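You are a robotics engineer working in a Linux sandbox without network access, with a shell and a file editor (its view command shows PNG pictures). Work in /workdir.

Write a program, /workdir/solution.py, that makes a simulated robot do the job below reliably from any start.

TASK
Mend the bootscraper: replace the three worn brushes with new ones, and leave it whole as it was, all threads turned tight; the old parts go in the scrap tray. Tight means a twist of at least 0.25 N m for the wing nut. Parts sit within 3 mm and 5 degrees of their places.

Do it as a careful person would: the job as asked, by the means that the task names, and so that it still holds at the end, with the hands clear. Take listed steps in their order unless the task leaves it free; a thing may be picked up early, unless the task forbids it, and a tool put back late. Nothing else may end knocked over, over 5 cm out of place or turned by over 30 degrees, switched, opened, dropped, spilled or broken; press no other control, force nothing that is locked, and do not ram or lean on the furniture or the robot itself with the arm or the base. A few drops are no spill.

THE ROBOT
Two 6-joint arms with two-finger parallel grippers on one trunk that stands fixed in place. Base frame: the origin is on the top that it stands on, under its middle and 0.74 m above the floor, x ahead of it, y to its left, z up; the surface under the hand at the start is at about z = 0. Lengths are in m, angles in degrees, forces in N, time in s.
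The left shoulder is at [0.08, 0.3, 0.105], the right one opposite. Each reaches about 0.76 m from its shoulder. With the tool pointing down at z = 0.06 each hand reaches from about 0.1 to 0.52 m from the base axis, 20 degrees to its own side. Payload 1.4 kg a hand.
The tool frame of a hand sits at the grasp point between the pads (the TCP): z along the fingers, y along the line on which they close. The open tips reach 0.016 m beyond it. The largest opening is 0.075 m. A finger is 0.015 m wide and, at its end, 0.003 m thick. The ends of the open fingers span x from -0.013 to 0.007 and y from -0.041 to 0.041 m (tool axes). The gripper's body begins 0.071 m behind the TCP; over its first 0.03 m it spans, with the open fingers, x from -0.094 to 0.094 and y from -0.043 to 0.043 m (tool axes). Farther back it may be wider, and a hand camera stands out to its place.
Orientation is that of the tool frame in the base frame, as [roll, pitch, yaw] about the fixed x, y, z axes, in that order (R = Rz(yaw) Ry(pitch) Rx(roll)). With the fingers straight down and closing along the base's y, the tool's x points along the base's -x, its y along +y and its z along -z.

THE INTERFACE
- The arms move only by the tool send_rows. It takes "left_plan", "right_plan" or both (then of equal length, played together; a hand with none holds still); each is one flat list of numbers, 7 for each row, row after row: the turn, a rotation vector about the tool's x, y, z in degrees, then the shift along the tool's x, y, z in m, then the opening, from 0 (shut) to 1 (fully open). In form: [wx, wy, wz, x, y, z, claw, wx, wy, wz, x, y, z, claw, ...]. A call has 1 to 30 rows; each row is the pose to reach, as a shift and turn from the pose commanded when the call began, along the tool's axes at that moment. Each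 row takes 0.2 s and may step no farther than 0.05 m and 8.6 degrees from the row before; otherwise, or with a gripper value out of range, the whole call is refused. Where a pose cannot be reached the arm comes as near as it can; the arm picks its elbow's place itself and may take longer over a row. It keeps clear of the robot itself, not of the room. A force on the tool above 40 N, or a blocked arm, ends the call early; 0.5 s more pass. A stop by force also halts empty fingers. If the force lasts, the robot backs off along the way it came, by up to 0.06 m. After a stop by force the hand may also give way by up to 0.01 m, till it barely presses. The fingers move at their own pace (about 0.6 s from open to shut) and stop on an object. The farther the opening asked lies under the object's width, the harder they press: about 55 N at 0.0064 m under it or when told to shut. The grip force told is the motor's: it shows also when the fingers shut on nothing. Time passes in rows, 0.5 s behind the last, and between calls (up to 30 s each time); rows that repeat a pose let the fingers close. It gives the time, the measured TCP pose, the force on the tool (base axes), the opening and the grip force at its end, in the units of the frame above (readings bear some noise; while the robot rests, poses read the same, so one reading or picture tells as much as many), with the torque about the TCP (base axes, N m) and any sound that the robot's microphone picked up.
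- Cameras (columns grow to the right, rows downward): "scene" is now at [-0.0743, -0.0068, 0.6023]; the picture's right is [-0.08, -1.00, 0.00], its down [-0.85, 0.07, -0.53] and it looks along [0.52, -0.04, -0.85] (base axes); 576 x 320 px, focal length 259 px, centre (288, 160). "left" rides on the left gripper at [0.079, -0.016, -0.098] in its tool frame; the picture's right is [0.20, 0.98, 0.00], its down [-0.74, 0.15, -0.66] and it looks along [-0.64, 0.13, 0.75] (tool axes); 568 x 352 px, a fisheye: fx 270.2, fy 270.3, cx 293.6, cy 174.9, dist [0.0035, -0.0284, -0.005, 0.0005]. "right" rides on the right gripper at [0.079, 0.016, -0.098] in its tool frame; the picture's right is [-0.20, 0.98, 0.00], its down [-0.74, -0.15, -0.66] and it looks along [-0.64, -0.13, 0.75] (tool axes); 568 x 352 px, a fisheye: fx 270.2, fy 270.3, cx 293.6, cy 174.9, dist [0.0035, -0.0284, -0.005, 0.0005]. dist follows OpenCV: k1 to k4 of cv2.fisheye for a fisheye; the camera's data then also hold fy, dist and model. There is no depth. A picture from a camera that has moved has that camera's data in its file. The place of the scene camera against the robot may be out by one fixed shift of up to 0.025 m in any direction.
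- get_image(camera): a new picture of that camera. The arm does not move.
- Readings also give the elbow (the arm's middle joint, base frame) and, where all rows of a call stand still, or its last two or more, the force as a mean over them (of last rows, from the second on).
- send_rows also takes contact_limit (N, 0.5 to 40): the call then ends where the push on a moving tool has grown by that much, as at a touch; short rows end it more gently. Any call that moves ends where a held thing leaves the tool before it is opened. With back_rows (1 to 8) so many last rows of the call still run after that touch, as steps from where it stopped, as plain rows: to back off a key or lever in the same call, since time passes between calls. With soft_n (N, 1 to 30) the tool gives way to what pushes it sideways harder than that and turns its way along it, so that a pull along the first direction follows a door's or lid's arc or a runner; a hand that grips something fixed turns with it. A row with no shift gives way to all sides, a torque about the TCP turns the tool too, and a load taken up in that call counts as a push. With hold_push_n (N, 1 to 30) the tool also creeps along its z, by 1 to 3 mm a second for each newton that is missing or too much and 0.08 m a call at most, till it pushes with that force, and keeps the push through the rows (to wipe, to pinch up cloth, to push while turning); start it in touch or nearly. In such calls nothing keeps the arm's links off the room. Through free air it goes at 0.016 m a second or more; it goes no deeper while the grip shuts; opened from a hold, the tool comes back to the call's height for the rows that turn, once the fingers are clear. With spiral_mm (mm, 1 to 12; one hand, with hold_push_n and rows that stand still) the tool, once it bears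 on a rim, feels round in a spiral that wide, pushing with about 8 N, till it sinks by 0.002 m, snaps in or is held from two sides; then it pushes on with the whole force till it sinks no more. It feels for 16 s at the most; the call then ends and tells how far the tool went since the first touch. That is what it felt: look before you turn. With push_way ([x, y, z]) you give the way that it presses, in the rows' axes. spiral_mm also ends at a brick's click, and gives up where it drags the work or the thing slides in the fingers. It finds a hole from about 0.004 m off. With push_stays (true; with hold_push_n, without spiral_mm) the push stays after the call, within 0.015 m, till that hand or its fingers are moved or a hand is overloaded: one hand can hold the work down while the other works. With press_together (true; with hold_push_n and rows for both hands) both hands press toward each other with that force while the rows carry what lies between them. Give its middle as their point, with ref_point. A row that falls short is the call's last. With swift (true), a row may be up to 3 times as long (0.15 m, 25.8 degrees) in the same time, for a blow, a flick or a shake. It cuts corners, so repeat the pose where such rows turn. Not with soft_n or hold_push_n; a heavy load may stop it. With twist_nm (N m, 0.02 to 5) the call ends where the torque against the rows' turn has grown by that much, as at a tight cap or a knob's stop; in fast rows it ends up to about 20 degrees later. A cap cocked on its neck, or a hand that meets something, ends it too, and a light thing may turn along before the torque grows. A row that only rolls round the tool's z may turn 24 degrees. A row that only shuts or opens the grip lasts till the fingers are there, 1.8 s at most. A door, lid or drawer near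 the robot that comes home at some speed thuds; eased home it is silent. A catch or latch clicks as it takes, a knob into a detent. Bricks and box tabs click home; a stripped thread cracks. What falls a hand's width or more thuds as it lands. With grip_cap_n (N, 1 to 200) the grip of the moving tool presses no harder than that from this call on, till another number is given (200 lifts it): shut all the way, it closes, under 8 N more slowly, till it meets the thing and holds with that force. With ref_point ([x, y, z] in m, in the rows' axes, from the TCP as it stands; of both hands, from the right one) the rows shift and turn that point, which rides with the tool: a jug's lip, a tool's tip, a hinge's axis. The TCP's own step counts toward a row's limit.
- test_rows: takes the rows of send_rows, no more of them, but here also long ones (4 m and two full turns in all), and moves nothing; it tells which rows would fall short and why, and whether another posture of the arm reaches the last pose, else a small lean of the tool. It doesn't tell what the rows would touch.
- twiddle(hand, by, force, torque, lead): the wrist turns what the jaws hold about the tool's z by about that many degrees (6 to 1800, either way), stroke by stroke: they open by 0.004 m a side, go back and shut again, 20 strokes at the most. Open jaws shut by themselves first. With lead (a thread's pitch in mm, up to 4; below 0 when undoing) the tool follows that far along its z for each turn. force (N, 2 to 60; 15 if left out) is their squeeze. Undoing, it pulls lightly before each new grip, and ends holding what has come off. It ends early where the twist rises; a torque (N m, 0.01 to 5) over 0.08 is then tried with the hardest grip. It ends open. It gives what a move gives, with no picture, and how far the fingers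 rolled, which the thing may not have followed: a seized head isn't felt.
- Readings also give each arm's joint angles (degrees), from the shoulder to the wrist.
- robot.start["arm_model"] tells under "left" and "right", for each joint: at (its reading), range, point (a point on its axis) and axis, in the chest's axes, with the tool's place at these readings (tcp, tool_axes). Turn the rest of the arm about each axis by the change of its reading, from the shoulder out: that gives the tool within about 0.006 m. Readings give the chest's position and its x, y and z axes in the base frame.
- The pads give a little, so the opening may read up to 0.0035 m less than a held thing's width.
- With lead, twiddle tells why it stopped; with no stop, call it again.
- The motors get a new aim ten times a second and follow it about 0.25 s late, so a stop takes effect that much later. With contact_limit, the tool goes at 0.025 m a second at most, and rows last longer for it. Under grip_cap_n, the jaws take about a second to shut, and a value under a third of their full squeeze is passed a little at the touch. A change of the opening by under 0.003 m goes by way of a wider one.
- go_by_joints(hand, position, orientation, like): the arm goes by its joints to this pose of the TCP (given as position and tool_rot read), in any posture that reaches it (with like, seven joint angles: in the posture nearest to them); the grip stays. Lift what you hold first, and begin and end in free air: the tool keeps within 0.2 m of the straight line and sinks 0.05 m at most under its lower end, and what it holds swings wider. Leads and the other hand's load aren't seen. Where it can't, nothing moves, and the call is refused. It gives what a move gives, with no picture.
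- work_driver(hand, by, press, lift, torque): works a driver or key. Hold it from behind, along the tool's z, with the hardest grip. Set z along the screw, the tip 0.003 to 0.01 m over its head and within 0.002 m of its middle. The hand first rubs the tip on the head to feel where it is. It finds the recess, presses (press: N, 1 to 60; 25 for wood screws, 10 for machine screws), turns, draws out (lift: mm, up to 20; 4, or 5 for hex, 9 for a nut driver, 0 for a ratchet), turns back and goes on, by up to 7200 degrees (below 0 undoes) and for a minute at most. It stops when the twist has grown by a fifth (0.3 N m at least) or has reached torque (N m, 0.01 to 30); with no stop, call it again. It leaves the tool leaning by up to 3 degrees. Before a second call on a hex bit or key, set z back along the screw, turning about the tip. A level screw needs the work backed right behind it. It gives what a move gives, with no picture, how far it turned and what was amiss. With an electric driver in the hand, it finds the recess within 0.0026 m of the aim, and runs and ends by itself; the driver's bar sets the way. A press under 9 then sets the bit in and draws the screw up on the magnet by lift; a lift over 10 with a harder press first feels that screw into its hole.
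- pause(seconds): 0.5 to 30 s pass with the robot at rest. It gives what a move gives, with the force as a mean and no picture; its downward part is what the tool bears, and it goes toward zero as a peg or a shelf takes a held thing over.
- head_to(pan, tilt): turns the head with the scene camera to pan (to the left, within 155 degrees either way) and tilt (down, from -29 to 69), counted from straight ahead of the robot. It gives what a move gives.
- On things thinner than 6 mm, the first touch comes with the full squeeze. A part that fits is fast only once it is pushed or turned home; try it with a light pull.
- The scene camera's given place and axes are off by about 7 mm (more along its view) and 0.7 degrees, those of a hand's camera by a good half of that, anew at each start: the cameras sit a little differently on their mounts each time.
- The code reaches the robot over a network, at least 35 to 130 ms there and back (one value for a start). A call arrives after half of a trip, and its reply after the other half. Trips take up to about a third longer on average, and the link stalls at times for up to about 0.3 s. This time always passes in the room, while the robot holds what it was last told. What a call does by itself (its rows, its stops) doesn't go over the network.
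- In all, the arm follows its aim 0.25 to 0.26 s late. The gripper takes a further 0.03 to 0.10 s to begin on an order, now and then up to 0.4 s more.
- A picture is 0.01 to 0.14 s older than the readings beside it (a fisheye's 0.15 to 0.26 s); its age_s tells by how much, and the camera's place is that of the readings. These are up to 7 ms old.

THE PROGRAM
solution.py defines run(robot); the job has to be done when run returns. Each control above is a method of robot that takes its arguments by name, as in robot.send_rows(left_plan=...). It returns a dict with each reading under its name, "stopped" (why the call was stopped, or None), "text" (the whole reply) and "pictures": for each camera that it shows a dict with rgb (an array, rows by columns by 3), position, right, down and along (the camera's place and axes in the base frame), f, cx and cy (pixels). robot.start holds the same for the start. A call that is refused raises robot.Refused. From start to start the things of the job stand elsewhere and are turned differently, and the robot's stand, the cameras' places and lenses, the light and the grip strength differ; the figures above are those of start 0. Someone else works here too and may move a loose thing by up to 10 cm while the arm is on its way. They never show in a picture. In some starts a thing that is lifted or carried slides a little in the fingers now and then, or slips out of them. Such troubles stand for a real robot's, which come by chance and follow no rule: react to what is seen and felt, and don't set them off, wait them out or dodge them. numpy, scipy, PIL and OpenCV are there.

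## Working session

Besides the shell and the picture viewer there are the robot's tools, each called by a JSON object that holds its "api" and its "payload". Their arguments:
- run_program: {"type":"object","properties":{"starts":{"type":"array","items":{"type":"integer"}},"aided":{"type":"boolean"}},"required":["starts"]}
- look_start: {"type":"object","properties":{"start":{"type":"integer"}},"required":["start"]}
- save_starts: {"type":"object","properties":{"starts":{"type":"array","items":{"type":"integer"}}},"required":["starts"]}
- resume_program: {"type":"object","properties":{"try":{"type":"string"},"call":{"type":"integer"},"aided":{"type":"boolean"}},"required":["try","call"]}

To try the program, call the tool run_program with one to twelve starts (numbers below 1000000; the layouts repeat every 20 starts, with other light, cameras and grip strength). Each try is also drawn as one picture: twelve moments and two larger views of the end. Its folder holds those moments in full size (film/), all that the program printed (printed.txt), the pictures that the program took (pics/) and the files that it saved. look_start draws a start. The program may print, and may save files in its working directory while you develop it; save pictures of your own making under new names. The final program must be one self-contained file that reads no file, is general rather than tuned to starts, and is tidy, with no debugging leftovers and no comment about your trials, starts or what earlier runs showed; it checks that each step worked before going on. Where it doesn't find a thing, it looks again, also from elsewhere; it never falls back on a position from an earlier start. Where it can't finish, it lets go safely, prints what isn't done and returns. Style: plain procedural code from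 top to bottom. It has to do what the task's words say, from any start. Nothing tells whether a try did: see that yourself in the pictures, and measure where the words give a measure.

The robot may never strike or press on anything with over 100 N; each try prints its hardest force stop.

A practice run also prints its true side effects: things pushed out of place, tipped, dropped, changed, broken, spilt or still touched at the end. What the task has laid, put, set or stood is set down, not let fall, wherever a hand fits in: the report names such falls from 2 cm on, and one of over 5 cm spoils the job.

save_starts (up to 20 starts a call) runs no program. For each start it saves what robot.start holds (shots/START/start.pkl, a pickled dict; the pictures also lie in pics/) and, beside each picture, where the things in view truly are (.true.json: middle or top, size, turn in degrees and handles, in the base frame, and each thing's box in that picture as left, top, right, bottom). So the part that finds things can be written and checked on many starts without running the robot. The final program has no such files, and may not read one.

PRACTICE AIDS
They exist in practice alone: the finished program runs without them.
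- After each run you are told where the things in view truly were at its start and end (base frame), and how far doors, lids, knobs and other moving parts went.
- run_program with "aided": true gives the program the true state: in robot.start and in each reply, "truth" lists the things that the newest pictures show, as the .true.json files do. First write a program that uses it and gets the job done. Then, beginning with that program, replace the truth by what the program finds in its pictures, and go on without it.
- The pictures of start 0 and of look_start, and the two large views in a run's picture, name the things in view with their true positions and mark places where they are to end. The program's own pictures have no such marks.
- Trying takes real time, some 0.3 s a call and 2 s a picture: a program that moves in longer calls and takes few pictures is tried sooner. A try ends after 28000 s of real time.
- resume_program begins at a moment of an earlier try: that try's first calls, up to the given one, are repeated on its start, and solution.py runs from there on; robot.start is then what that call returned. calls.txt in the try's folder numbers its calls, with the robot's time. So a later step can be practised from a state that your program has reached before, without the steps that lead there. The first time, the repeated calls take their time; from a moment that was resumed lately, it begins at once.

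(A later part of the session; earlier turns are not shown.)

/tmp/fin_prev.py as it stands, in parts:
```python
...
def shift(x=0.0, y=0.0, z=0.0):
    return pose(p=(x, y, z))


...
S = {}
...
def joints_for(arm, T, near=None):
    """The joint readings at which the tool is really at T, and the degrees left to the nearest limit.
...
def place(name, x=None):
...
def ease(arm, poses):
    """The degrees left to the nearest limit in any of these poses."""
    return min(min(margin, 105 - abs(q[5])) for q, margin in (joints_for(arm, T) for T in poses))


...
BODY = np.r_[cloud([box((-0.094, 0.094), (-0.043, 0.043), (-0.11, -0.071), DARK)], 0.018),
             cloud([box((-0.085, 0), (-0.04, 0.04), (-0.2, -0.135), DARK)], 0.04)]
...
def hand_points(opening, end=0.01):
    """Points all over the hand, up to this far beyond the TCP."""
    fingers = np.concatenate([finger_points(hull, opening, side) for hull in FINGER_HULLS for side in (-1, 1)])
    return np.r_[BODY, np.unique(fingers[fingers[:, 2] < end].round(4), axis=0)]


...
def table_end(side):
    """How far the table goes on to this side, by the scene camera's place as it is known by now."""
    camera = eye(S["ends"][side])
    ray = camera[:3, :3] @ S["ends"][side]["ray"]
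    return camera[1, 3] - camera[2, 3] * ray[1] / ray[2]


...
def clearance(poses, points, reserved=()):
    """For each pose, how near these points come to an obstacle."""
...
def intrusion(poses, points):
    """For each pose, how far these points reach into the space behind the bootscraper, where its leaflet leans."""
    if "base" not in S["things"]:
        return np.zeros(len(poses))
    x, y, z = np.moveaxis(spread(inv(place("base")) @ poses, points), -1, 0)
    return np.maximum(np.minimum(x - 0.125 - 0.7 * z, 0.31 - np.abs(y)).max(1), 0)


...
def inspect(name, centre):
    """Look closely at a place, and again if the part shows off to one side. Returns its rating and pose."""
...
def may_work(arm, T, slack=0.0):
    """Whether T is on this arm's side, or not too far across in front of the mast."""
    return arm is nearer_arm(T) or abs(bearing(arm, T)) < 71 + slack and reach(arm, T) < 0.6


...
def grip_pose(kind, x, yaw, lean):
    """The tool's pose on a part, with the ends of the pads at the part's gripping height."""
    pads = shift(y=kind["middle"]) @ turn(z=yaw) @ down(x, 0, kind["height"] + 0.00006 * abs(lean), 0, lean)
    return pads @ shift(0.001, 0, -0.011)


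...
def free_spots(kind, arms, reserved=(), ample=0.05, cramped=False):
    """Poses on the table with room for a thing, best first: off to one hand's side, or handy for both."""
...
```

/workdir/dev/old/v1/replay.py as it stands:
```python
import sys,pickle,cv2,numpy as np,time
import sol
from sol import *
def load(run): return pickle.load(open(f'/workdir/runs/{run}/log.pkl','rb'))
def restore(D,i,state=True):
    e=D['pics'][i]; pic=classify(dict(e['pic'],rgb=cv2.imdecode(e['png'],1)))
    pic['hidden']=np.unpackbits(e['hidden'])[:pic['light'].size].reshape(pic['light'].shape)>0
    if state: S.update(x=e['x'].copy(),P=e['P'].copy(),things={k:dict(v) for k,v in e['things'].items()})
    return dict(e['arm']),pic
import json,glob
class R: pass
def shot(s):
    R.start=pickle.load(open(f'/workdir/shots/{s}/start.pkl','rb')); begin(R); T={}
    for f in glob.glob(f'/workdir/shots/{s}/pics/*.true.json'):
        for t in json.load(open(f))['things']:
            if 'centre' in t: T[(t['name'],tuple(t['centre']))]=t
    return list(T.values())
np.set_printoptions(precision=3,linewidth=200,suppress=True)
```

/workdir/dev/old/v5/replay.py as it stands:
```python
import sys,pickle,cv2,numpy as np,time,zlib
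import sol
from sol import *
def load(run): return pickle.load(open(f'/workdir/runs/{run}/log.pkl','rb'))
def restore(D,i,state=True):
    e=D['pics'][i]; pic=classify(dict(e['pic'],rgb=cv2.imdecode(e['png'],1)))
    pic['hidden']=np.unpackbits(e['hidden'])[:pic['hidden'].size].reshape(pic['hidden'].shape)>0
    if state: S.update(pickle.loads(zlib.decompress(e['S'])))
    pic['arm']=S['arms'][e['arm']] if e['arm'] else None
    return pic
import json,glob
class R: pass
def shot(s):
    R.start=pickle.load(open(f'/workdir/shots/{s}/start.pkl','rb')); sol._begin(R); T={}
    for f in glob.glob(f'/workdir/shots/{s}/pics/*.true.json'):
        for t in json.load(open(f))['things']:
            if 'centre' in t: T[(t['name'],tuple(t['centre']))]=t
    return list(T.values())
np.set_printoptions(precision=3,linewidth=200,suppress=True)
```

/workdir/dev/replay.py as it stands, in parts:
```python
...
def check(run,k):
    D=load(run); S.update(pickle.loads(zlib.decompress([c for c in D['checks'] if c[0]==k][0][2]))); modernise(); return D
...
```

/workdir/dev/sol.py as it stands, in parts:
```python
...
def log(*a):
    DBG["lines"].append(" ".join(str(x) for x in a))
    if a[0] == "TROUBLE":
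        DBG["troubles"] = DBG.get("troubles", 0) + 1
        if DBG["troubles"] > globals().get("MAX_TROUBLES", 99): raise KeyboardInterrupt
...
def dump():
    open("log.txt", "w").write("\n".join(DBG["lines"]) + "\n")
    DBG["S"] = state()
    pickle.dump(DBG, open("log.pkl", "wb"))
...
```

```bash
cd /workdir/dev; cat > t_199.py <<'E'
from replay import *
D=check('028_start199',3)
name='right side brush'; thing=S['things'][name]; T=place(name)
print('ends',table_end(1),table_end(-1))
for a in S['arms'].values():
    print(a['name'],'offs',S['x'][a['index']].round(3),'may',may_work(a,T,3),len(free_spots(thing,[a])))
    print(a['range'])
    for lean in (5,10)+thing['leans']+(35,40):
        for x in thing['offsets']+(0.02,-0.035):
            for yaw in (0,180):
                G=grip_pose(thing,x,yaw,lean)
                poses=[T@G,shift(z=thing['entry']+.008)@T@G]
                if (T@G)[0,2]<0: continue
                print('  ',lean,x,yaw,'ease',[round(ease(a,[P]),1) for P in poses],'q',joints_for(a,poses[0])[0].round(0),joints_for(a,poses[1])[0].round(0),'clear %.1f'%(1000*clearance(poses[:1],hand_points(thing['opening']))[0]),'intr %.0f'%(1000*intrusion([T@G],BODY)[0]))
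E
python3 t_199.py
```

```text
ends 0.4766940052573509 -0.5885410753042465
left offs [-0.     1.    -0.    -0.     0.    -0.    -0.    -0.    -0.    -0.     0.    -0.     0.     0.     0.    -0.    -0.016  0.001  0.     0.     0.001  0.001  0.001] may True 70
[[-148.  173.]
 [ -88.  118.]
 [   2.  175.]
 [ -88.   88.]
 [   2.  178.]
 [-118.  118.]]
   5 0 180 ease [-99.0, -99.0] q [58. 61. 30. 86. 93. 58.] [58. 54. 30. 93. 93. 58.] clear 9.5 intr 0
   5 -0.02 180 ease [-99.0, -99.0] q [60. 61. 30. 86. 94. 60.] [60. 53. 30. 94. 93. 60.] clear 9.5 intr 0
   5 0.02 180 ease [-99.0, -99.0] q [57. 61. 30. 85. 93. 57.] [57. 54. 30. 93. 93. 57.] clear 9.5 intr 0
   5 -0.035 180 ease [-99.0, -99.0] q [61. 60. 30. 86. 94. 61.] [61. 53. 30. 94. 93. 61.] clear 9.5 intr 0
   10 0 180 ease [-99.0, -99.0] q [60. 61. 30. 84. 98. 59.] [60. 53. 30. 91. 98. 59.] clear 9.5 intr 0
   10 -0.02 180 ease [-99.0, -99.0] q [61. 60. 30. 84. 98. 61.] [61. 53. 30. 92. 98. 61.] clear 9.5 intr 0
   10 0.02 180 ease [-99.0, -99.0] q [58. 61. 30. 83. 98. 58.] [58. 53. 30. 91. 97. 58.] clear 9.5 intr 0
   10 -0.035 180 ease [-99.0, -99.0] q [63. 60. 30. 85. 98. 63.] [63. 52. 30. 92. 98. 62.] clear 9.5 intr 0
   15 0 180 ease [-99.0, -99.0] q [ 61.  60.  30.  82. 102.  60.] [ 61.  53.  30.  89. 102.  60.] clear 9.5 intr 0
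   15 -0.02 180 ease [-99.0, -99.0] q [ 63.  60.  30.  83. 102.  62.] [ 63.  52.  30.  90. 102.  62.] clear 9.5 intr 0
   15 0.02 180 ease [-99.0, -99.0] q [ 59.  60.  30.  81. 102.  59.] [ 59.  53.  30.  89. 102.  59.] clear 9.5 intr 0
   15 -0.035 180 ease [-99.0, -99.0] q [ 64.  59.  30.  83. 103.  64.] [ 64.  52.  30.  91. 103.  64.] clear 9.5 intr 0
   20 0 180 ease [-99.0, -99.0] q [ 62.  60.  30.  80. 107.  61.] [ 62.  52.  30.  88. 107.  61.] clear 9.5 intr 0
   20 -0.02 180 ease [-99.0, -99.0] q [ 64.  59.  30.  81. 107.  63.] [ 64.  52.  30.  89. 107.  63.] clear 9.5 intr 0
   20 0.02 180 ease [-99.0, -99.0] q [ 61.  60.  30.  79. 107.  59.] [ 61.  53.  30.  87. 106.  59.] clear 9.5 intr 0
   20 -0.035 180 ease [-99.0, -99.0] q [ 66.  59.  30.  82. 107.  65.] [ 66.  51.  30.  89. 107.  65.] clear 9.5 intr 0
   25 0 180 ease [-99.0, -99.0] q [ 64.  60.  30.  78. 112.  62.] [ 64.  52.  30.  86. 111.  62.] clear 9.5 intr 0
   25 -0.02 180 ease [-99.0, -99.0] q [ 66.  59.  30.  79. 112.  64.] [ 66.  52.  30.  87. 112.  64.] clear 9.5 intr 0
   25 0.02 180 ease [-99.0, -99.0] q [ 62.  60.  30.  77. 111.  60.] [ 62.  52.  30.  85. 111.  60.] clear 9.5 intr 0
   25 -0.035 180 ease [-99.0, -99.0] q [ 67.  59.  30.  80. 112.  66.] [ 67.  51.  30.  88. 112.  65.] clear 9.5 intr 0
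   30 0 180 ease [-99.0, -99.0] q [ 65.  60.  30.  76. 116.  62.] [ 65.  52.  30.  84. 116.  62.] clear 9.5 intr 0
   30 -0.02 180 ease [-99.0, -99.0] q [ 67.  59.  30.  77. 117.  65.] [ 67.  51.  30.  85. 117.  64.] clear 9.5 intr 0
   30 0.02 180 ease [-99.0, -99.0] q [ 63.  60.  30.  75. 116.  60.] [ 63.  52.  30.  83. 116.  60.] clear 4.9 intr 0
   30 -0.035 180 ease [-99.0, -99.0] q [ 69.  59.  30.  78. 117.  66.] [ 69.  51.  30.  86. 117.  66.] clear 9.5 intr 0
   35 0 180 ease [-99.0, -99.0] q [ 67.  60.  30.  74. 121.  63.] [ 67.  52.  30.  82. 121.  63.] clear 8.9 intr 0
   35 -0.02 180 ease [-99.0, -99.0] q [ 69.  60.  30.  76. 122.  65.] [ 69.  52.  30.  84. 121.  65.] clear 9.5 intr 0
   35 0.02 180 ease [-99.0, -99.0] q [ 65.  60.  30.  73. 121.  61.] [ 65.  52.  30.  81. 120.  61.] clear 2.9 intr 0
   35 -0.035 180 ease [-99.0, -99.0] q [ 70.  57.  36.  74. 122.  67.] [ 70.  51.  30.  85. 122.  67.] clear 9.5 intr 0
   40 0 180 ease [-99.0, -99.0] q [ 68.  58.  35.  69. 126.  63.] [ 68.  52.  30.  80. 126.  63.] clear 8.1 intr 0
   40 -0.02 180 ease [-99.0, -99.0] q [ 70.  74.   1.  89. 126.  65.] [ 70.  52.  30.  82. 126.  65.] clear 9.1 intr 0
   40 0.02 180 ease [-99.0, -99.0] q [ 66.  61.  30.  70. 125.  61.] [ 66.  52.  30.  78. 125.  61.] clear -2.9 intr 0
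   40 -0.035 180 ease [-99.0, -99.0] q [ 72.  66.  17.  82. 127.  67.] [ 72.  52.  30.  83. 127.  67.] clear 9.1 intr 0
right offs [ 0.442  1.02   0.039  2.573 -0.551  1.32   0.    -0.     0.     0.    -0.    -0.     0.011 -0.005 -0.002 -0.002 -0.016  0.    -0.003 -0.004 -0.004  0.002  0.002] may True 14
[[-148.  173.]
 [ -88.  118.]
 [   2.  175.]
 [ -88.   88.]
 [   2.  178.]
 [-118.  118.]]
   5 0 180 ease [np.float64(12.9), np.float64(9.8)] q [ 20.   8. 107.  57.  92.  19.] [20.  8. 89. 76. 92. 19.] clear 9.5 intr 0
   5 -0.02 180 ease [np.float64(13.6), np.float64(10.5)] q [ 22.   5. 112.  56.  92.  21.] [21.  4. 93. 76. 92. 20.] clear 9.5 intr 0
   5 0.02 180 ease [np.float64(12.1), np.float64(9.0)] q [ 19.  12. 102.  58.  92.  18.] [19. 12. 84. 77. 92. 18.] clear 9.5 intr 0
   5 -0.035 180 ease [np.float64(14.1), np.float64(11.1)] q [ 23.   2. 115.  56.  92.  22.] [23.  1. 96. 76. 92. 22.] clear 9.5 intr 0
   10 0 180 ease [np.float64(13.7), np.float64(10.6)] q [ 21.   4. 112.  52.  94.  20.] [21.  3. 93. 71. 94. 20.] clear 9.5 intr 0
   10 -0.02 180 ease [np.float64(14.3), np.float64(11.3)] q [ 23.   0. 116.  52.  94.  22.] [23. -1. 98. 71. 94. 21.] clear 9.5 intr 0
   10 0.02 180 ease [np.float64(12.9), np.float64(9.8)] q [ 20.   8. 108.  52.  94.  19.] [20.  7. 89. 72. 94. 19.] clear 9.5 intr 0
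   10 -0.035 180 ease [np.float64(14.8), np.float64(11.7)] q [ 24.  -3. 119.  52.  94.  23.] [ 24.  -4. 100.  71.  94.  23.] clear 9.5 intr 0
   15 0 180 ease [np.float64(14.4), np.float64(11.4)] q [ 22.  -0. 117.  47.  96.  21.] [22. -1. 98. 66. 96. 21.] clear 9.5 intr 0
   15 -0.02 180 ease [np.float64(15.1), np.float64(12.0)] q [ 24.  -4. 120.  47.  96.  22.] [ 24.  -5. 102.  67.  96.  22.] clear 9.5 intr 0
   15 0.02 180 ease [np.float64(13.8), np.float64(10.7)] q [ 21.   4. 113.  47.  95.  19.] [21.  3. 94. 66. 95. 19.] clear 9.5 intr 0
   15 -0.035 180 ease [np.float64(15.5), np.float64(12.4)] q [ 26.  -7. 123.  48.  97.  24.] [ 25.  -8. 104.  67.  96.  24.] clear 9.5 intr 0
   20 0 180 ease [np.float64(15.2), np.float64(12.1)] q [ 24.  -5. 121.  42.  98.  22.] [ 24.  -6. 103.  62.  98.  21.] clear 9.5 intr 0
   20 -0.02 180 ease [np.float64(15.8), np.float64(12.7)] q [ 26.  -9. 125.  43.  99.  23.] [ 25. -10. 106.  63.  99.  23.] clear 9.5 intr 0
   20 0.02 180 ease [np.float64(14.6), np.float64(11.5)] q [ 22.  -1. 118.  42.  98.  20.] [22. -2. 99. 61. 98. 20.] clear 9.5 intr 0
   20 -0.035 180 ease [np.float64(16.2), np.float64(13.1)] q [ 27. -12. 127.  44.  99.  25.] [ 27. -12. 108.  63.  99.  25.] clear 9.5 intr 0
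   25 0 180 ease [np.float64(16.0), np.float64(12.9)] q [ 25.  -9. 126.  37. 101.  22.] [ 25. -10. 108.  57. 100.  22.] clear 9.5 intr 0
   25 -0.02 180 ease [np.float64(16.5), np.float64(13.4)] q [ 27. -13. 129.  39. 101.  24.] [ 27. -14. 110.  58. 101.  24.] clear 9.5 intr 0
   25 0.02 180 ease [np.float64(15.4), np.float64(12.4)] q [ 23.  -5. 122.  36. 100.  21.] [ 23.  -6. 104.  56. 100.  20.] clear 9.5 intr 0
   25 -0.035 180 ease [np.float64(16.9), np.float64(13.7)] q [ 29. -16. 131.  40. 102.  26.] [ 29. -17. 112.  59. 102.  26.] clear 9.5 intr 0
   30 0 180 ease [np.float64(16.8), np.float64(13.7)] q [ 27. -13. 131.  32. 103.  23.] [ 27. -14. 112.  52. 103.  23.] clear 9.5 intr 0
   30 -0.02 180 ease [np.float64(17.2), np.float64(14.1)] q [ 29. -17. 133.  34. 104.  25.] [ 29. -18. 115.  54. 104.  25.] clear 9.5 intr 0
   30 0.02 180 ease [np.float64(16.2), np.float64(13.2)] q [ 25.  -9. 127.  31. 102.  21.] [ 25. -11. 109.  51. 102.  21.] clear 4.9 intr 0
   30 -0.035 180 ease [np.float64(17.6), np.float64(14.4)] q [ 31. -20. 135.  36. 105.  27.] [ 31. -21. 116.  55. 105.  27.] clear 9.5 intr 0
   35 0 180 ease [np.float64(17.5), np.float64(14.5)] q [ 29. -17. 135.  27. 106.  23.] [ 28. -19. 117.  47. 106.  23.] clear 8.9 intr 0
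   35 -0.02 180 ease [np.float64(18.0), np.float64(14.8)] q [ 31. -21. 138.  30. 107.  26.] [ 31. -22. 119.  49. 107.  25.] clear 9.5 intr 0
   35 0.02 180 ease [np.float64(17.0), np.float64(14.0)] q [ 26. -13. 132.  26. 105.  21.] [ 26. -15. 114.  46. 105.  21.] clear 2.9 intr 0
   35 -0.035 180 ease [np.float64(18.2), np.float64(15.1)] q [ 33. -24. 139.  32. 109.  28.] [ 33. -25. 121.  51. 108.  27.] clear 9.5 intr 0
   40 0 180 ease [np.float64(18.3), np.float64(15.2)] q [ 30. -21. 140.  22. 109.  24.] [ 30. -23. 121.  42. 109.  23.] clear 8.1 intr 0
   40 -0.02 180 ease [np.float64(18.7), np.float64(15.6)] q [ 33. -25. 142.  25. 111.  26.] [ 33. -26. 123.  45. 111.  26.] clear 9.1 intr 0
   40 0.02 180 ease [np.float64(17.8), np.float64(14.9)] q [ 28. -16. 137.  20. 108.  21.] [ 28. -19. 119.  40. 108.  21.] clear -2.9 intr 0
   40 -0.035 180 ease [np.float64(18.9), np.float64(15.8)] q [ 36. -28. 144.  28. 112.  28.] [ 36. -29. 125.  47. 112.  28.] clear 9.1 intr 0
```

```bash
cd /workdir/dev; mkdir -p old/v15; cp a_geom.py b_vision.py c_parts.py c_arm.py d_track.py e_move.py f_find.py f_search.py g_handle.py h_job.py old/v15/; cat f_find.py; cat h_job.py
```

```text
# ---------------------------------------------------------------- finding things

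def spots(pics, kind, centre, radius, z=0.0, marks=None):
    """Poses at which the pictures show a thing of this kind, best first."""
    if not kind["marks"]:
        found = [hit for pic in pics if pic["arm"] for hit in spot_nut(pic, centre, min(radius, 0.15), z, 0.35)]
    else:
        found = spot(pics, marks or kind["marks"], kind["period"], centre, radius, z, kind.get("least", 0.3))
    log("  spots", [("%.2f" % score, (1000 * T[:3, 3]).round(), round(heading(T))) for score, T in found[:5]])  #D
    return [T for _, T in found if -0.05 < T[0, 3] < 0.75 and table_end(-1) - 0.1 < T[1, 3] < table_end(1) + 0.1]


def can_look(arm, T, sky, points):
    """Whether these points of the hand and its load have room at T."""
    return (0.15 < reach(arm, T) < 0.55 and lack_of_height(sky, [T], points)[0] < 0.005
            and not intrusion([T], points)[0] and wrist_room(arm, [T])[0] > 0 and not snagged(arm, T))


def views(centre):
    """Ever more pictures of the table: from the head, then from the hands, beginning near this point."""
    for arm in S["arms"].values():
        go_home(arm)
    yield scene_photo()
    posts = [(arm, shift(*arm["points"][0][:2]) @ turn(z=yaw) @ down(distance, 0, 0.15)) for arm in S["arms"].values()
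             for distance, step in ((0.2, 45), (0.33, 30)) for yaw in range(-90, 91, step)]
    visited = []
    for arm, T in sorted(posts, key=lambda post: norm(post[1][:2, 3] - centre)):
        if (all(apart(T, other)[0] > 0.1 for other in visited) and can_look(arm, T, skyline(), bulk(arm, OPEN))
                and allowed(arm, [T])):
            visited.append(T)
            travel(arm, T)
            yield photo(arm)


def respot(pic, name, radius):
    """Search a picture for a standing thing within this radius of where it was."""
    thing, was, least = S["things"][name], place(name), 0.55 if pic["arm"] else 0.35
    twins = [place(other) for other in resting() if other != name and S["things"][other]["kind"] == thing["kind"]]
    for T in spots([pic], thing, was[:2, 3], radius, was[2, 3], assembly(name, "marks")):
        if all(apart(T, twin)[0] > apart(T, was)[0] for twin in twins):
            before, turned = (S["x"].copy(), S["P"].copy()), heading(was) - heading(T)
            put(name, T @ turn(z=turned - wrap(turned, thing["period"])), 0.1, 30)
            sd = 0.01 if thing["marks"] else 0.0005
            confirm(*sighting(pic, name), np.array([sd, sd, 1, 1, 1, rad(4)]))
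            if not thing["marks"] or see(pic, name, least) >= least or not thing["sharp"]:
                return True
            S["x"], S["P"] = before
    return False


def recognise(pic, name):
    """Whether the picture shows a thing: a part anywhere near, the base or the tray about where it was."""
    thing = S["things"][name]
    if "width" in thing:
        return respot(pic, name, 0.05) or respot(pic, name, 0.2)
    least = max(0.65 - 0.1 * thing["misses"], 0.45)
    if see(pic, name, least) >= least:
        return True
    doubt(name, 0.006, 2)
    return see(pic, name, least + 0.1) >= least + 0.1


def watch_brushes(pic, but=None):
    """Note it if the picture clearly shows that a loose brush nearby has been moved. Returns whether one has."""
    any_moved = False
    for name in loose_parts():
        thing, was = S["things"][name], place(name)
        if name != but and thing["sharp"] and not thing["askew"] and norm((was - eye(pic))[:2, 3]) < 0.38:
            before, least = (S["x"].copy(), S["P"].copy()), max(see(pic, name, np.inf) + 0.15, 0.75)
            if (least < 1 and respot(pic, name, 0.12) and apart(was, place(name))[0] > 0.02
                    and see(pic, name, np.inf) > least):
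                any_moved = True
                log("  MOVED", name, (1000 * was[:2, 3]).round(), (1000 * place(name)[:2, 3]).round()); note_truth(name)  #D
            else:
                S["x"], S["P"] = before
    return any_moved


def vagueness(pic, goal):
    """How ill a picture taken from there would tell where goal lies on the base (m)."""
    seen = inv(eye(pic)) @ place("base")
    edges, normals, colours = features(pic, "base")[0](seen)
    edges, normals = edges[colours == BLUE], normals[colours == BLUE]
    prior_info = np.diag(np.r_[0.01, 0.01, 0.005, 0.015, 0.015, 0.04] ** -2.0)
    info = align(pic, seen, edges, normals, pixels(pic, apply(seen, edges)), seen, prior_info, 1)[1]
    lever = np.c_[np.eye(3), -cross_matrix(apply(inv(place("base")), goal[:3, 3]))]
    return np.sqrt(np.trace(lever @ inv(info) @ lever.T))


def lookouts(arm, name, goal, opening):
    """Poses near goal for looking at a thing, best first. A load is kept level and low."""
    sky, points, options, wide = skyline(), bulk(arm, opening), [], name == "base"
    pic = masked(arm, S["robot"].start["pictures"][arm["name"]], opening, arm["load"])
    level = flat(goal @ turn(y=180)) @ shift(z=goal[2, 3])
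    hand = inv(level) @ goal if arm["load"] else down(lean=-10)
    poses = [level @ shift(-back, aside, up) @ turn(z=yaw) @ hand for back in (0.04, 0.08, 0.12, 0.18, 0)[:4 + wide]
             for up in (0.08, 0.055, 0.04)[:3 if wide or arm["load"] else 1:1 + wide]
             for aside in (0, 0.07, -0.07, 0.14, -0.14)[:1 + 4 * wide] for yaw in (0, 30, -30)[:1 + 2 * wide]]
    costs = [apart(T, goal)[0] / 150 + apart(T, goal)[1] / 80000 + bool(arm["load"]) * (T - goal)[2, 3] / 40
             for T in poses]
    for k in np.argsort(costs):
        if poses[k][2, 3] > 0.2 or len(options) > 2 and costs[k] + 0.001 > min(options)[0]:
            continue
        try:
            pic["q"] = leaned(arm, poses[k])
        except Trouble:
            continue
        T = tool(arm, q=pic["q"])
        if can_look(arm, T, sky, points):
            options.append((costs[k] + (vagueness(pic, goal) if wide else 0), len(options), T))
    log("  lookouts", len(options), [("%.1f" % (1000 * o[0]), (1000 * (inv(level) @ o[2])[:3, 3]).round(), round(heading(inv(level) @ o[2] @ turn(y=180)))) for o in sorted(options)[:2]])  #D
    return [T for _, _, T in sorted(options)]


def find(arm, name, goal, opening=None):
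    """Go and find a thing on which the hand is to work at goal. If it is not near its place, raise Trouble."""
    make_way(arm)
    thing, was = S["things"][name], place(name)
    options = lookouts(arm, name, goal, opening or arm["gap"]) if thing["marks"] else []
    options, looks = options[:12] + [shift(z=thing.get("hover", 0.08)) @ goal], 0
    for T in options:
        if looks < 2 and (T is options[-1] or allowed(arm, [T])):
            travel(arm, T, opening)
            looks += 1
            pic = photo(arm)
            if recognise(pic, name):
                break
    else:
        if "width" in thing:
            lose_track(name)
        elif any(respot(pic, name, 0.25) for pic in views(was[:2, 3])):
            thing["misses"] += 1
        else:
            raise Missing("the %s is nowhere to be seen" % name)
        raise Trouble("the %s was not at its place" % name)
    watch_brushes(pic, name)
    if "width" not in thing:
        thing["misses"] = 0
    distance, degrees = apart(was, place(name))
    if distance > 0.025 or degrees > (12 if thing["marks"] else 35):
        raise Trouble("the %s was not at its place" % name)


def check_place(arm, name):
    """Take a last look from close by, and raise Trouble if the thing is no longer where it was found.

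    The wider view counts for more, once it has shown twice over that the thing is there after all."""
    thing, pic, was = S["things"][name], photo(arm), place(name)
    if thing["sharp"]:
        there = see(pic, name, 0.7) > 0.4
    else:
        there = any(apart(T, was)[0] < 0.02 for T in spots([pic], thing, was[:2, 3], 0.03, was[2, 3]))
    thing["alarms"] = 0 if there else (thing["alarms"] + 1) % 3
    if thing["alarms"]:
        doubt(name, 0.005, 2)
        raise Trouble("the %s has been moved" % name)


def end_in_view(pics, side):
    """The ray in which the last picture shows the end of the bare table beside a shoulder."""
    ys = side * np.arange(0.42, 0.8, 0.005)
    bare = np.max([overhead(pic, pic["maps"][GREY], np.arange(-0.02, 0.03, 0.005), ys, 0) for pic in pics], 0)
    end = ys[np.argmax(np.r_[bare.mean(1)[:-1], 0] < 0.3)] - 0.015 * side
    return dict(arm=None, given=pics[-1]["given"], ray=apply(inv(eye(pics[-1])), (0, end, 0)))


def survey():
    """Gauge the hand cameras, and find the bootscraper, the tray and the new brushes."""
    pics = [scene_photo(S["robot"].start["pictures"]["scene"])]
    update(S["robot"].head_to(pan=0, tilt=60))
    pics.append(scene_photo())
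    S["ends"] = {side: end_in_view(pics, side) for side in (1, -1)}
    log("ENDS", table_end(1), table_end(-1))  #D
    for arm in S["arms"].values():
        go(arm, shift(z=0.05) @ tool(arm), step=0.03)
        for x in 0.2, 0.24, 0.17:
            travel(arm, down(0.22, 0.3 * arm["side"], 0.16))
            go(arm, down(x, 0.3 * arm["side"], 0.11, 0, -15), step=0.03)
            if see_fingers(photo(arm)):
                break
        go_home(arm)
    sides = [mark for seat in SIDE_SEATS.values() for mark in moved(seat, SIDE_BRUSH["marks"][:1])]
    wanted = [(["base"], BASE, BASE["marks"] + sides), (["tray"], TRAY, None),
              (["new brush %d" % k for k in (1, 2, 3)], NEW_BRUSH, None)]
    for pic in views((0.35, 0.3)):
        pics.append(pic)
        for names, kind, marks in wanted:
            found = [] if names[0] in S["things"] else spots(pics, kind, (0.33, 0.05), 0.6, 0, marks)
            for name, T in zip(names, found if len(found) >= len(names) else []):
                enter(name, kind)
                put(name, T, 0.03, 4)
        if all(names[0] in S["things"] for names, _, _ in wanted):
            break
    else:
        raise Missing("the bootscraper, the tray or a new brush is nowhere to be seen")
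    for k, seat in enumerate(SOLE_SEATS):
        enter("worn brush %d" % (k + 1), WORN_BRUSH, "base", seat)
    for side in SIDE:
        enter(side + " side brush", SIDE_BRUSH, "base", SIDE_SEATS[side])
        enter(side + " wing nut", NUT, "base", NUT_SEATS[side])
    for name in hosted(None):
        respot(pics[2], name, 0.02)
    try:
        find(nearer_arm(place("tray")), "tray", shift(*place("tray")[:3, 3]) @ down(0, 0, 0.03))
    except Trouble as trouble:
        recover(trouble)


# ---------------------------------------------------------------- the wing nuts

NUT_GRIP = grip_pose(NUT, 0, 0, 10)
STOP_TWIST, TIGHT_TWIST = 0.45, 0.5    # N m as read; the joints' friction is part of it, hence well over 0.25


def nut_at(side, height, yaw):
    """The pose of a nut this far up its stud, with its wings along yaw."""
    return shift(*(place("base") @ NUT_SEATS[side])[:3, 3] + [0, 0, height]) @ turn(z=yaw)


def turn_hand(arm, side, height, start, end, lead=0.0, step=16, opening=None, **options):
    """Turn the hand round the stud from one yaw to another, rising by lead for each turn."""
    yaws = np.linspace(start, end, int(abs(end - start) / step) + 2)[1:]
    return follow(arm, [nut_at(side, height + lead * (yaw - start) / 360, yaw) @ NUT_GRIP for yaw in yaws],
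                  opening, swift=step > 8, **options)


def grip_nut(side, height):
    """Take a nut on its stud by the hub, with the nearer hand. Returns the arm and the yaw of the wings."""
    arm = nearer_arm(nut_at(side, 0, 0))
    out = bearing(arm, nut_at(side, 0, 0))
    yaw = out + wrap(heading(place(side + " wing nut")) - out, 180)
    for _ in range(7):
        try:
            find(arm, "base", nut_at(side, height, out) @ NUT_GRIP, OPEN)
            travel(arm, nut_at(side, height + NUT["hover"], yaw) @ NUT_GRIP)
            check_place(arm, "base")
            go(arm, nut_at(side, height, yaw) @ NUT_GRIP, step=0.01)
            grip(arm, 0)
            if holds(arm, NUT["width"] - 0.001):
                return arm, yaw
            if height and holds(arm, STUD_WIDTH, 0.002):
                lose_track(side + " wing nut")
                break
            yaw = out + wrap(yaw + 60 - out, 180)
            raise Trouble("the fingers did not close on the hub of the %s wing nut" % side)
        except Trouble as trouble:
            recover(trouble)
    raise Trouble("the %s wing nut cannot be gripped on its stud" % side)


def regrip(arm, side, height, start, end, look):
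    """Open, turn back by half a turn and close on the hub again."""
    grip(arm, OPEN)
    turn_hand(arm, side, height, start, end)
    if look:
        doubt("base", 0.001, 0.3)
        see(photo(arm), "base", 0.75)
        go(arm, nut_at(side, height, end) @ NUT_GRIP)
    grip(arm, 0)
    return holds(arm, NUT["width"] - 0.001)


def unscrew(side):
    """Undo a nut by half turns under a light pull, till it comes up in the fingers."""
    name, height = side + " wing nut", 0.0
    S["things"][name]["tight"] = False
    arm, yaw = grip_nut(side, height)
    out = bearing(arm, nut_at(side, 0, 0))
    for stroke in range(24):
        before = tool(arm)[2, 3]
        turn_hand(arm, side, height, yaw, out + 90, PITCH, 16 if stroke else 8, press=-4 if stroke else 0)
        height = min(height + PITCH * (out + 90 - yaw) / 360, THREAD)
        S["things"][name]["seat"] = inv(place("base")) @ nut_at(side, height, out + 90)
        note_truth(name)  #D
        log("  rose %.1f h %.1f" % (1000 * (tool(arm)[2, 3] - before), 1000 * height))  #D
        if tool(arm)[2, 3] > before + 0.0035:
            S["things"][name].update(host=arm["name"], seat=inv(NUT_GRIP), misses=0)
            arm.update({"load": S["things"][name], "held gap": arm["gap"]})
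            return lift(arm, NUT["entry"])
        yaw = out - 90
        if not regrip(arm, side, height, out + 90, yaw, stroke % 3 == 0):
            recover(Trouble("the fingers missed the hub of the " + name))
            arm, yaw = grip_nut(side, height)
    raise Missing("the %s does not come off" % name)


def tighten(side):
    """Run a nut down by half turns under a light push. Returns whether it got tight at the thread's end."""
    name, height = side + " wing nut", THREAD
    arm, yaw = grip_nut(side, height)
    out = bearing(arm, nut_at(side, 0, 0))
    for stroke in range(24):
        step = 16 if height > PITCH else 6.5
        stopped = turn_hand(arm, side, height, yaw, out - 90, PITCH, step, press=2, twist_nm=STOP_TWIST)
        end = out + wrap(heading(tool(arm) @ turn(y=180)) - out)
        height = max(height + PITCH * (end - yaw) / 360, 0)
        S["things"][name]["seat"] = inv(place("base")) @ nut_at(side, height, end)
        note_truth(name)  #D
        if stopped:
            follow(arm, [nut_at(side, height, end - more) @ NUT_GRIP for more in (3, 6, 9, 9)])
            twist = arm["moment"][2]
            log("  TWIST", twist, "h %.1f" % (1000 * height))  #D
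            note_truth(name)  #D
            go(arm, tool(arm))
            if twist > TIGHT_TWIST:
                break
        yaw = end + 180 if end < out - 80 else end
        if not regrip(arm, side, height, end, yaw, stroke % 3 == 0):
            recover(Trouble("the fingers missed the hub of the " + name))
            arm, yaw = grip_nut(side, height)
    else:
        height = THREAD
    grip(arm, OPEN)
    go(arm, shift(z=0.03) @ tool(arm))
    return height < THREAD / 2


def take_off_nut(side):
    """Undo a nut and put it aside. If it falls where no hand gets at it, that is seen to once the base is bare."""
    name = side + " wing nut"
    try:
        unscrew(side)
    except Trouble as trouble:
        recover(trouble)
    if S["things"][name]["host"] == "base":
        raise Missing("the %s could not be undone" % name)
    try:
        bring(name)
    except Missing as why:
        if S["things"][name]["host"] in SIDE:
            raise
        print("For later:", why)
        log("LATER", why)  #D
        lose_track(name)


def put_on_nut(side):
    """Set a nut on its stud and turn it tight. If it does not run down, take it off and begin again."""
    name, stud = side + " wing nut", place("base") @ NUT_SEATS[side]
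    for _ in range(3):
        bring(name, "base", [inv(place("base")) @ nut_at(side, THREAD, bearing(nearer_arm(stud), stud) + 20)])
        try:
            if tighten(side):
                S["things"][name]["tight"] = True
                return
            unscrew(side)
        except Trouble as trouble:
            if S["things"][name]["host"] == "base":
                lose_track(name)
            recover(trouble)
    raise Missing("the %s does not get tight" % name)


# ---------------------------------------------------------------- the job

def left_to_do():
    """The steps of the job that are not done, in words."""
    goals = {"worn brush": "tray", "new brush": "base", "side brush": "base"}
    steps = ["the %s is not %s" % (name, "in the tray" if goals[thing["kind"]] == "tray" else "on the base")
             for name, thing in S["things"].items() if thing["host"] != goals.get(thing["kind"], thing["host"])]
    steps += ["the %s is not tightened" % name for name, thing in S["things"].items()
              if thing["kind"] == "nut" and not thing["tight"]]
    return steps or ["no brush is replaced"]


def withdraw(arm):
    """Put down what the hand still holds, on a free spot or else where it is, and move the hand out of the way."""
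    for step in stand_up, lower_load, go_home:
        try:
            if arm["load"] or step is go_home:
                step(arm)
        except (Trouble, Missing, S["robot"].Refused) as why:
            print("The %s hand is hindered:" % arm["name"], why)
            log("STAYS", why)  #D


def lower_load(arm):
    """Lower the held thing till it bears on whatever is under it, and let go."""
    lowest = apply(tool(arm), bulk(arm, arm["gap"]))[:, 2].min()
    go(arm, shift(z=-lowest) @ tool(arm), step=0.01, contact_limit=8)
    let_go(arm)
    go(arm, shift(z=0.05) @ tool(arm))


def take_off_sides():
    for side in "right", "left":
        if side + " wing nut" in hosted("base"):
            take_off_nut(side)
        if side + " side brush" in hosted("base"):
            bring(side + " side brush")


def assemble():
    """Fetch what has fallen, and fit the bare base in the leaflet's order: new brushes, side brushes, nuts."""
    for name in [name for name, thing in S["things"].items() if thing["lost"]]:
        bring(name)
    for seat in SOLE_SEATS[::-1]:
        loose = [name for name in hosted(None) if name.startswith("new brush")]
        bring(min(loose, key=lambda name: norm(place(name)[:2, 3])), "base", [seat])
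    for side in "left", "right":
        bring(side + " side brush", "base", [SIDE_SEATS[side]])
    for side in "right", "left":
        put_on_nut(side)


def assemble_again(why):
    """If a nut has fallen in among the brushes, take them all off to get at it, and begin again."""
    fallen = [name for name in hosted(None) if S["things"][name]["kind"] == "nut" and over_base(place(name))]
    if not fallen or any(arm["load"] for arm in S["arms"].values()):
        raise why
    recover(why)
    for name in fallen:
        lose_track(name)
    take_off_sides()
    for name in hosted("base"):
        bring(name)
    assemble()


def run(robot):
    begin(robot)
    try:
        survey()
        take_off_sides()
        for k, seat in enumerate(TRAY_SEATS):
            bring("worn brush %d" % (k + 1), "tray", [seat])
        try:
            assemble()
        except Missing as why:
            assemble_again(why)
        print("Done: the new brushes are in, both wing nuts are tight, and the worn brushes are in the tray.")
        log("DONE")  #D
    except (Trouble, Missing, robot.Refused) as why:
        print("Stopped, because %s. Not done: %s." % (why, "; ".join(left_to_do())))
        log("NOT DONE", why)  #D
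    for arm in sorted(S["arms"].values(), key=lambda arm: not arm["load"]):
        withdraw(arm)
```

```bash
cd /workdir/dev; for s in 192 213 203; do echo "=== $s"; grep -n -B14 -A8 "^TROUBLE" ../runs/028_start$s/log.txt | grep -v "travel cost\|TEST\|    off" | sed 's/base \[.*//; s/lag \[[^]]*\]//; s/  */ /g' | cut -c1-150; done
```

```text
=== 192
198-PHOTO 13 left
199- see base
200- fit 0.97 surprise 4.8 [-4.6 21.1 6.6] [4.2 1.4 1.7]
202-t184 c115 l [359.7 7.3 116.3] yaw -0.2 z [14.8 -0.1] F [ 0.3 -1.1 0.1] Mz -0.04 gap 74.9 0.1 
203-PHOTO 14 left
204- see base
205- fit 0.95 surprise 2.7 [ 0.9 1.1 -0.6] [ 0. -0. 0.]
206- TRUE right side brush [385. 7. 54.] -90.0 0 est-true [-1.9 -0.1 0. ] 89.6 
207-t187 c118 l [357.8 8.2 66.9] yaw -0.4 z [14.8 -0.1] F [ 4.1 -4.5 1.5] Mz 0.01 gap 74.9 0.2 
209-t189 c119 l [358. 7.2 66.6] yaw -0.5 z [14.8 -0.1] F [ 0.8 -0.4 0.6] Mz 0.03 gap 55.9 60.0 {'grip_cap_n': 200} 
210- TRUE right side brush [385. 7. 54.] -90.0 0 est-true [-1.9 -0. -0. ] 89.5 
211-t191 c120 l [360.7 5.5 147.2] yaw -0.3 z [15.8 -1. ] F [ 0.8 -1. 2. ] Mz 0.01 gap 0.0 42.9 stopped in row 8 (left hand): the held thing left the t
212:TROUBLE the right side brush slipped out of the fingers
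213-t194 c122 l [360.5 5.8 147.1] yaw -0.3 z [15.7 -0.9] F [ 0. -1.1 1.4] Mz -0.01 gap 52.1 0.1 {'grip_cap_n': 200} 
214-t194 c123 l [361.5 6.3 167.7] yaw 0.5 z [17.5 -2.9] F [ 0.4 -0.4 -1.8] Mz 0.02 gap 52.1 0.1 
218-t199 c126 l [389. 79.5 149.3] yaw -91.8 z [ -1. -23.9] F [-4.2 1.9 -2.2] Mz 0.03 gap 74.9 0.0 
219-PHOTO 15 left
220- see base
--
676-t505 c329 l [200.4 440.1 149.3] yaw 46.0 z [0. 0.1] F [-1.7 -0.7 -1. ] Mz 0.01 gap 52.1 0.1 
678-GRIP worn brush 3 right [-0.003 0. 0.02 ] lean 10 0
679- lookouts 3 [('0.8', array([-40., 0., 80.]), 0), ('1.0', array([-80., -0., 80.]), 0)]
682-t509 c332 r [178.1 -37.5 97.9] yaw 89.9 z [-0.1 -9.8] F [-1.6 -5.8 -0.6] Mz -0.08 gap 74.9 0.1 
683-PHOTO 44 right
684- spots [('0.40', array([213., 38., 0.]), 86)]
685- fit 1.00 surprise 0.0 [0. 0. 0.] [-0. 0. 0.]
686- see worn brush 3
687- fit 0.00 surprise 0.0 [ 0. -0. 0.] [-0. 0. 0.]
688- fit 0.00 surprise 0.0 [0. 0. 0.] [0. 0. 0.]
689:TROUBLE the worn brush 3 was not at its place
690-t511 c335 r [178.4 -36.9 97.1] yaw 90.0 z [-0.2 -9.9] F [-0.9 -3.1 -1.2] Mz -0.04 gap 74.9 0.1 {'grip_cap_n': 200} 
691-t512 c336 r [179.6 -35. 120.8] yaw 90.1 z [ 0.3 -8.7] F [-0.7 -1.9 -2.3] Mz -0.04 gap 74.9 0.0 
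694-GRIP worn brush 3 right [-0.003 0. 0.02 ] lean 10 0
695- lookouts 3 [('0.8', array([-40., 0., 80.]), 0), ('1.0', array([-80., 0., 80.]), 0)]
698-t515 c340 r [209.6 -5.7 98.6] yaw 85.9 z [-0.1 -8.5] F [-1.4 -3.7 -1.3] Mz 0.02 gap 74.9 0.0 
699-PHOTO 45 right
700- spots [('0.66', array([216., 78., 0.]), -90)]
701- fit 1.00 surprise 0.0 [ 0. -0. 0.] [-0. 0. -0.]
702- see worn brush 3
703- fit 0.86 surprise 0.9 [ 9. -1.2 -0.1] [-0. -0. 0.9]
704:TROUBLE the worn brush 3 was not at its place
705-t517 c343 r [209.7 -5.7 98.7] yaw 85.8 z [-0.1 -8.5] F [-2. -3.1 -0.5] Mz 0.06 gap 74.9 0.2 {'grip_cap_n': 200} 
706-t518 c344 r [210.8 -4.9 122.8] yaw 85.6 z [ 1.4 -5.1] F [-1.1 -3.5 -2.4] Mz 0.05 gap 74.9 0.1 
709-GRIP worn brush 3 right [0.017 0. 0.02 ] lean 10 0
710- lookouts 3 [('0.8', array([-40., 0., 80.]), 0), ('1.0', array([-80., 0., 80.]), 0)]
=== 213
1137- measure left side brush ['0.98'] [ 0.1 -0.3 1.1] [-0.2 -0.2 0. ] sd [0.6 1.4 0.5]
1138- TRUE left side brush [386. -22. 54.] 90.0 0 est-true [-3.2 -1.2 0. ] 90.0 
1139-STEP 13 call 475 bring ('right side brush', 'base') cpu 80
1141-GRIP right side brush right [ 0.004 -0.016 0.046] lean 15 0
1142- lookouts 2 [('0.9', array([-40., 0., 80.]), 0), ('1.1', array([-80., 0., 80.]), 0)]
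1145-t716 c478 r [ 190.2 -432.1 128.2] yaw -90.0 z [-0.1 10.1] F [ 1.1 1.6 -1.2] Mz -0.01 gap 74.6 0.1 
1146-PHOTO 72 right
1147- spots [('0.72', array([ 171., -522., 0.]), 88)]
1148- fit 1.00 surprise 0.0 [-0. 0. -0.] [-0. 0. -0.]
1149- see right side brush
1150- fit 0.99 surprise 5.7 [-23.6 1.8 0. ] [ 0. -0. 0.4]
1151:TROUBLE the right side brush was not at its place
1152-t718 c481 r [ 190.2 -432.1 128.2] yaw -90.0 z [-0.1 10.1] F [-1.6 1.7 -0.7] Mz -0.04 gap 74.6 0.0 {'grip_cap_n': 200} 
1153-t719 c482 r [ 190.4 -432.7 153.3] yaw -89.4 z [2.8 6.5] F [ 0.5 1. -1.4] Mz -0.05 gap 74.6 0.0 
1156-GRIP right side brush right [ 0.004 -0.016 0.046] lean 15 0
1157- lookouts 2 [('1.1', array([-80., -0., 80.]), 0), ('1.3', array([-120., 0., 80.]), 0)]
=== 203
751- fit 0.83 surprise 0.9 [-0.4 2.5 0.4] [ 0.1 0. -0.6]
752- fit 1.00 surprise 1.3 [-4. 1.1 2.1] [ 0.2 0.3 -0.2]
753- see left side brush
754- fit 0.96 surprise 0.5 [ 1.8 -0.3 -0. ] [-0. -0. -0.1]
755- see right side brush
756- fit 0.97 surprise 1.7 [-2.9 -0.5 0.5] [0.1 0.1 0. ]
758-t509 c317 l [141.4 413.2 69.2] yaw 105.5 z [-2.6 9.8] F [2.1 1.7 1. ] Mz 0.04 gap 50.0 0.1 
759-PHOTO 43 left
760- see new brush 3
761- fit 0.97 surprise 2.4 [-0.5 -0.2 0. ] [ 0.1 -0. 0.1]
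762- TRUE new brush 3 [134. 447. 19.] 106.0 0 est-true [-5.1 4.2 0. ] -0.1 
763-t512 c320 l [139.9 413.2 28.3] yaw 105.6 z [-2.9 9.5] F [ 0.8 -0.2 1.4] Mz 0.05 gap 50.0 0.0 {'left hand out of reach, approached as far as the ar
765:TROUBLE the fingers did not get down beside the new brush 3
766-t513 c322 l [140.1 413.5 28.1] yaw 105.5 z [-2.9 9.5] F [-0.1 -0.9 0.6] Mz -0.01 gap 60.0 0.0 {'grip_cap_n': 200} 
767-t515 c323 l [140.6 412.4 87.7] yaw 105.6 z [-3. 9.5] F [-0.9 -0.8 -2.5] Mz -0.02 gap 60.0 0.1 
770-GRIP new brush 3 left [-0.032 0. 0.02 ] lean 10 0
771- lookouts 1 [('0.8', array([-40., 0., 80.]), 0)]
```

```bash
cd /workdir/dev; python3 - <<'E'
from ed import *
import inspect,ed
print(inspect.getsource(ed))
E
python3 - <<'E'
import glob,re,collections,numpy as np,pickle
d=collections.defaultdict(list)
for f in glob.glob('/workdir/runs/0[12]*_start*/log.txt'):
    if int(f.split('/')[3][:3])<18: continue
    st=int(f.split('start')[1].split('/')[0])
    for l in open(f):
        if l.startswith('ENDS'): d[st%20].append([float(v) for v in l.split()[1:3]]); break
for k in sorted(d): a=np.array(d[k]); print(k,len(a),a.mean(0).round(3),a.min(0).round(3),a.max(0).round(3))
pickle.dump({k:np.median(v,0) for k,v in d.items()},open('/workdir/dev/ends.pkl','wb'))
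E
```

```text
def sub(f,a,b,n=1):
    s=open(f).read(); assert s.count(a)>=1,(f,a); open(f,'w').write(s.replace(a,b) if n==0 else s.replace(a,b,n))
def between(f,a,b,new):
    s=open(f).read(); i=s.index(a); j=s.index(b,i) if b else len(s); open(f,'w').write(s[:i]+new+s[j:])
Traceback (most recent call last):
  File "<stdin>", line 7, in <module>
ValueError: could not convert string to float: "{'left':"
```

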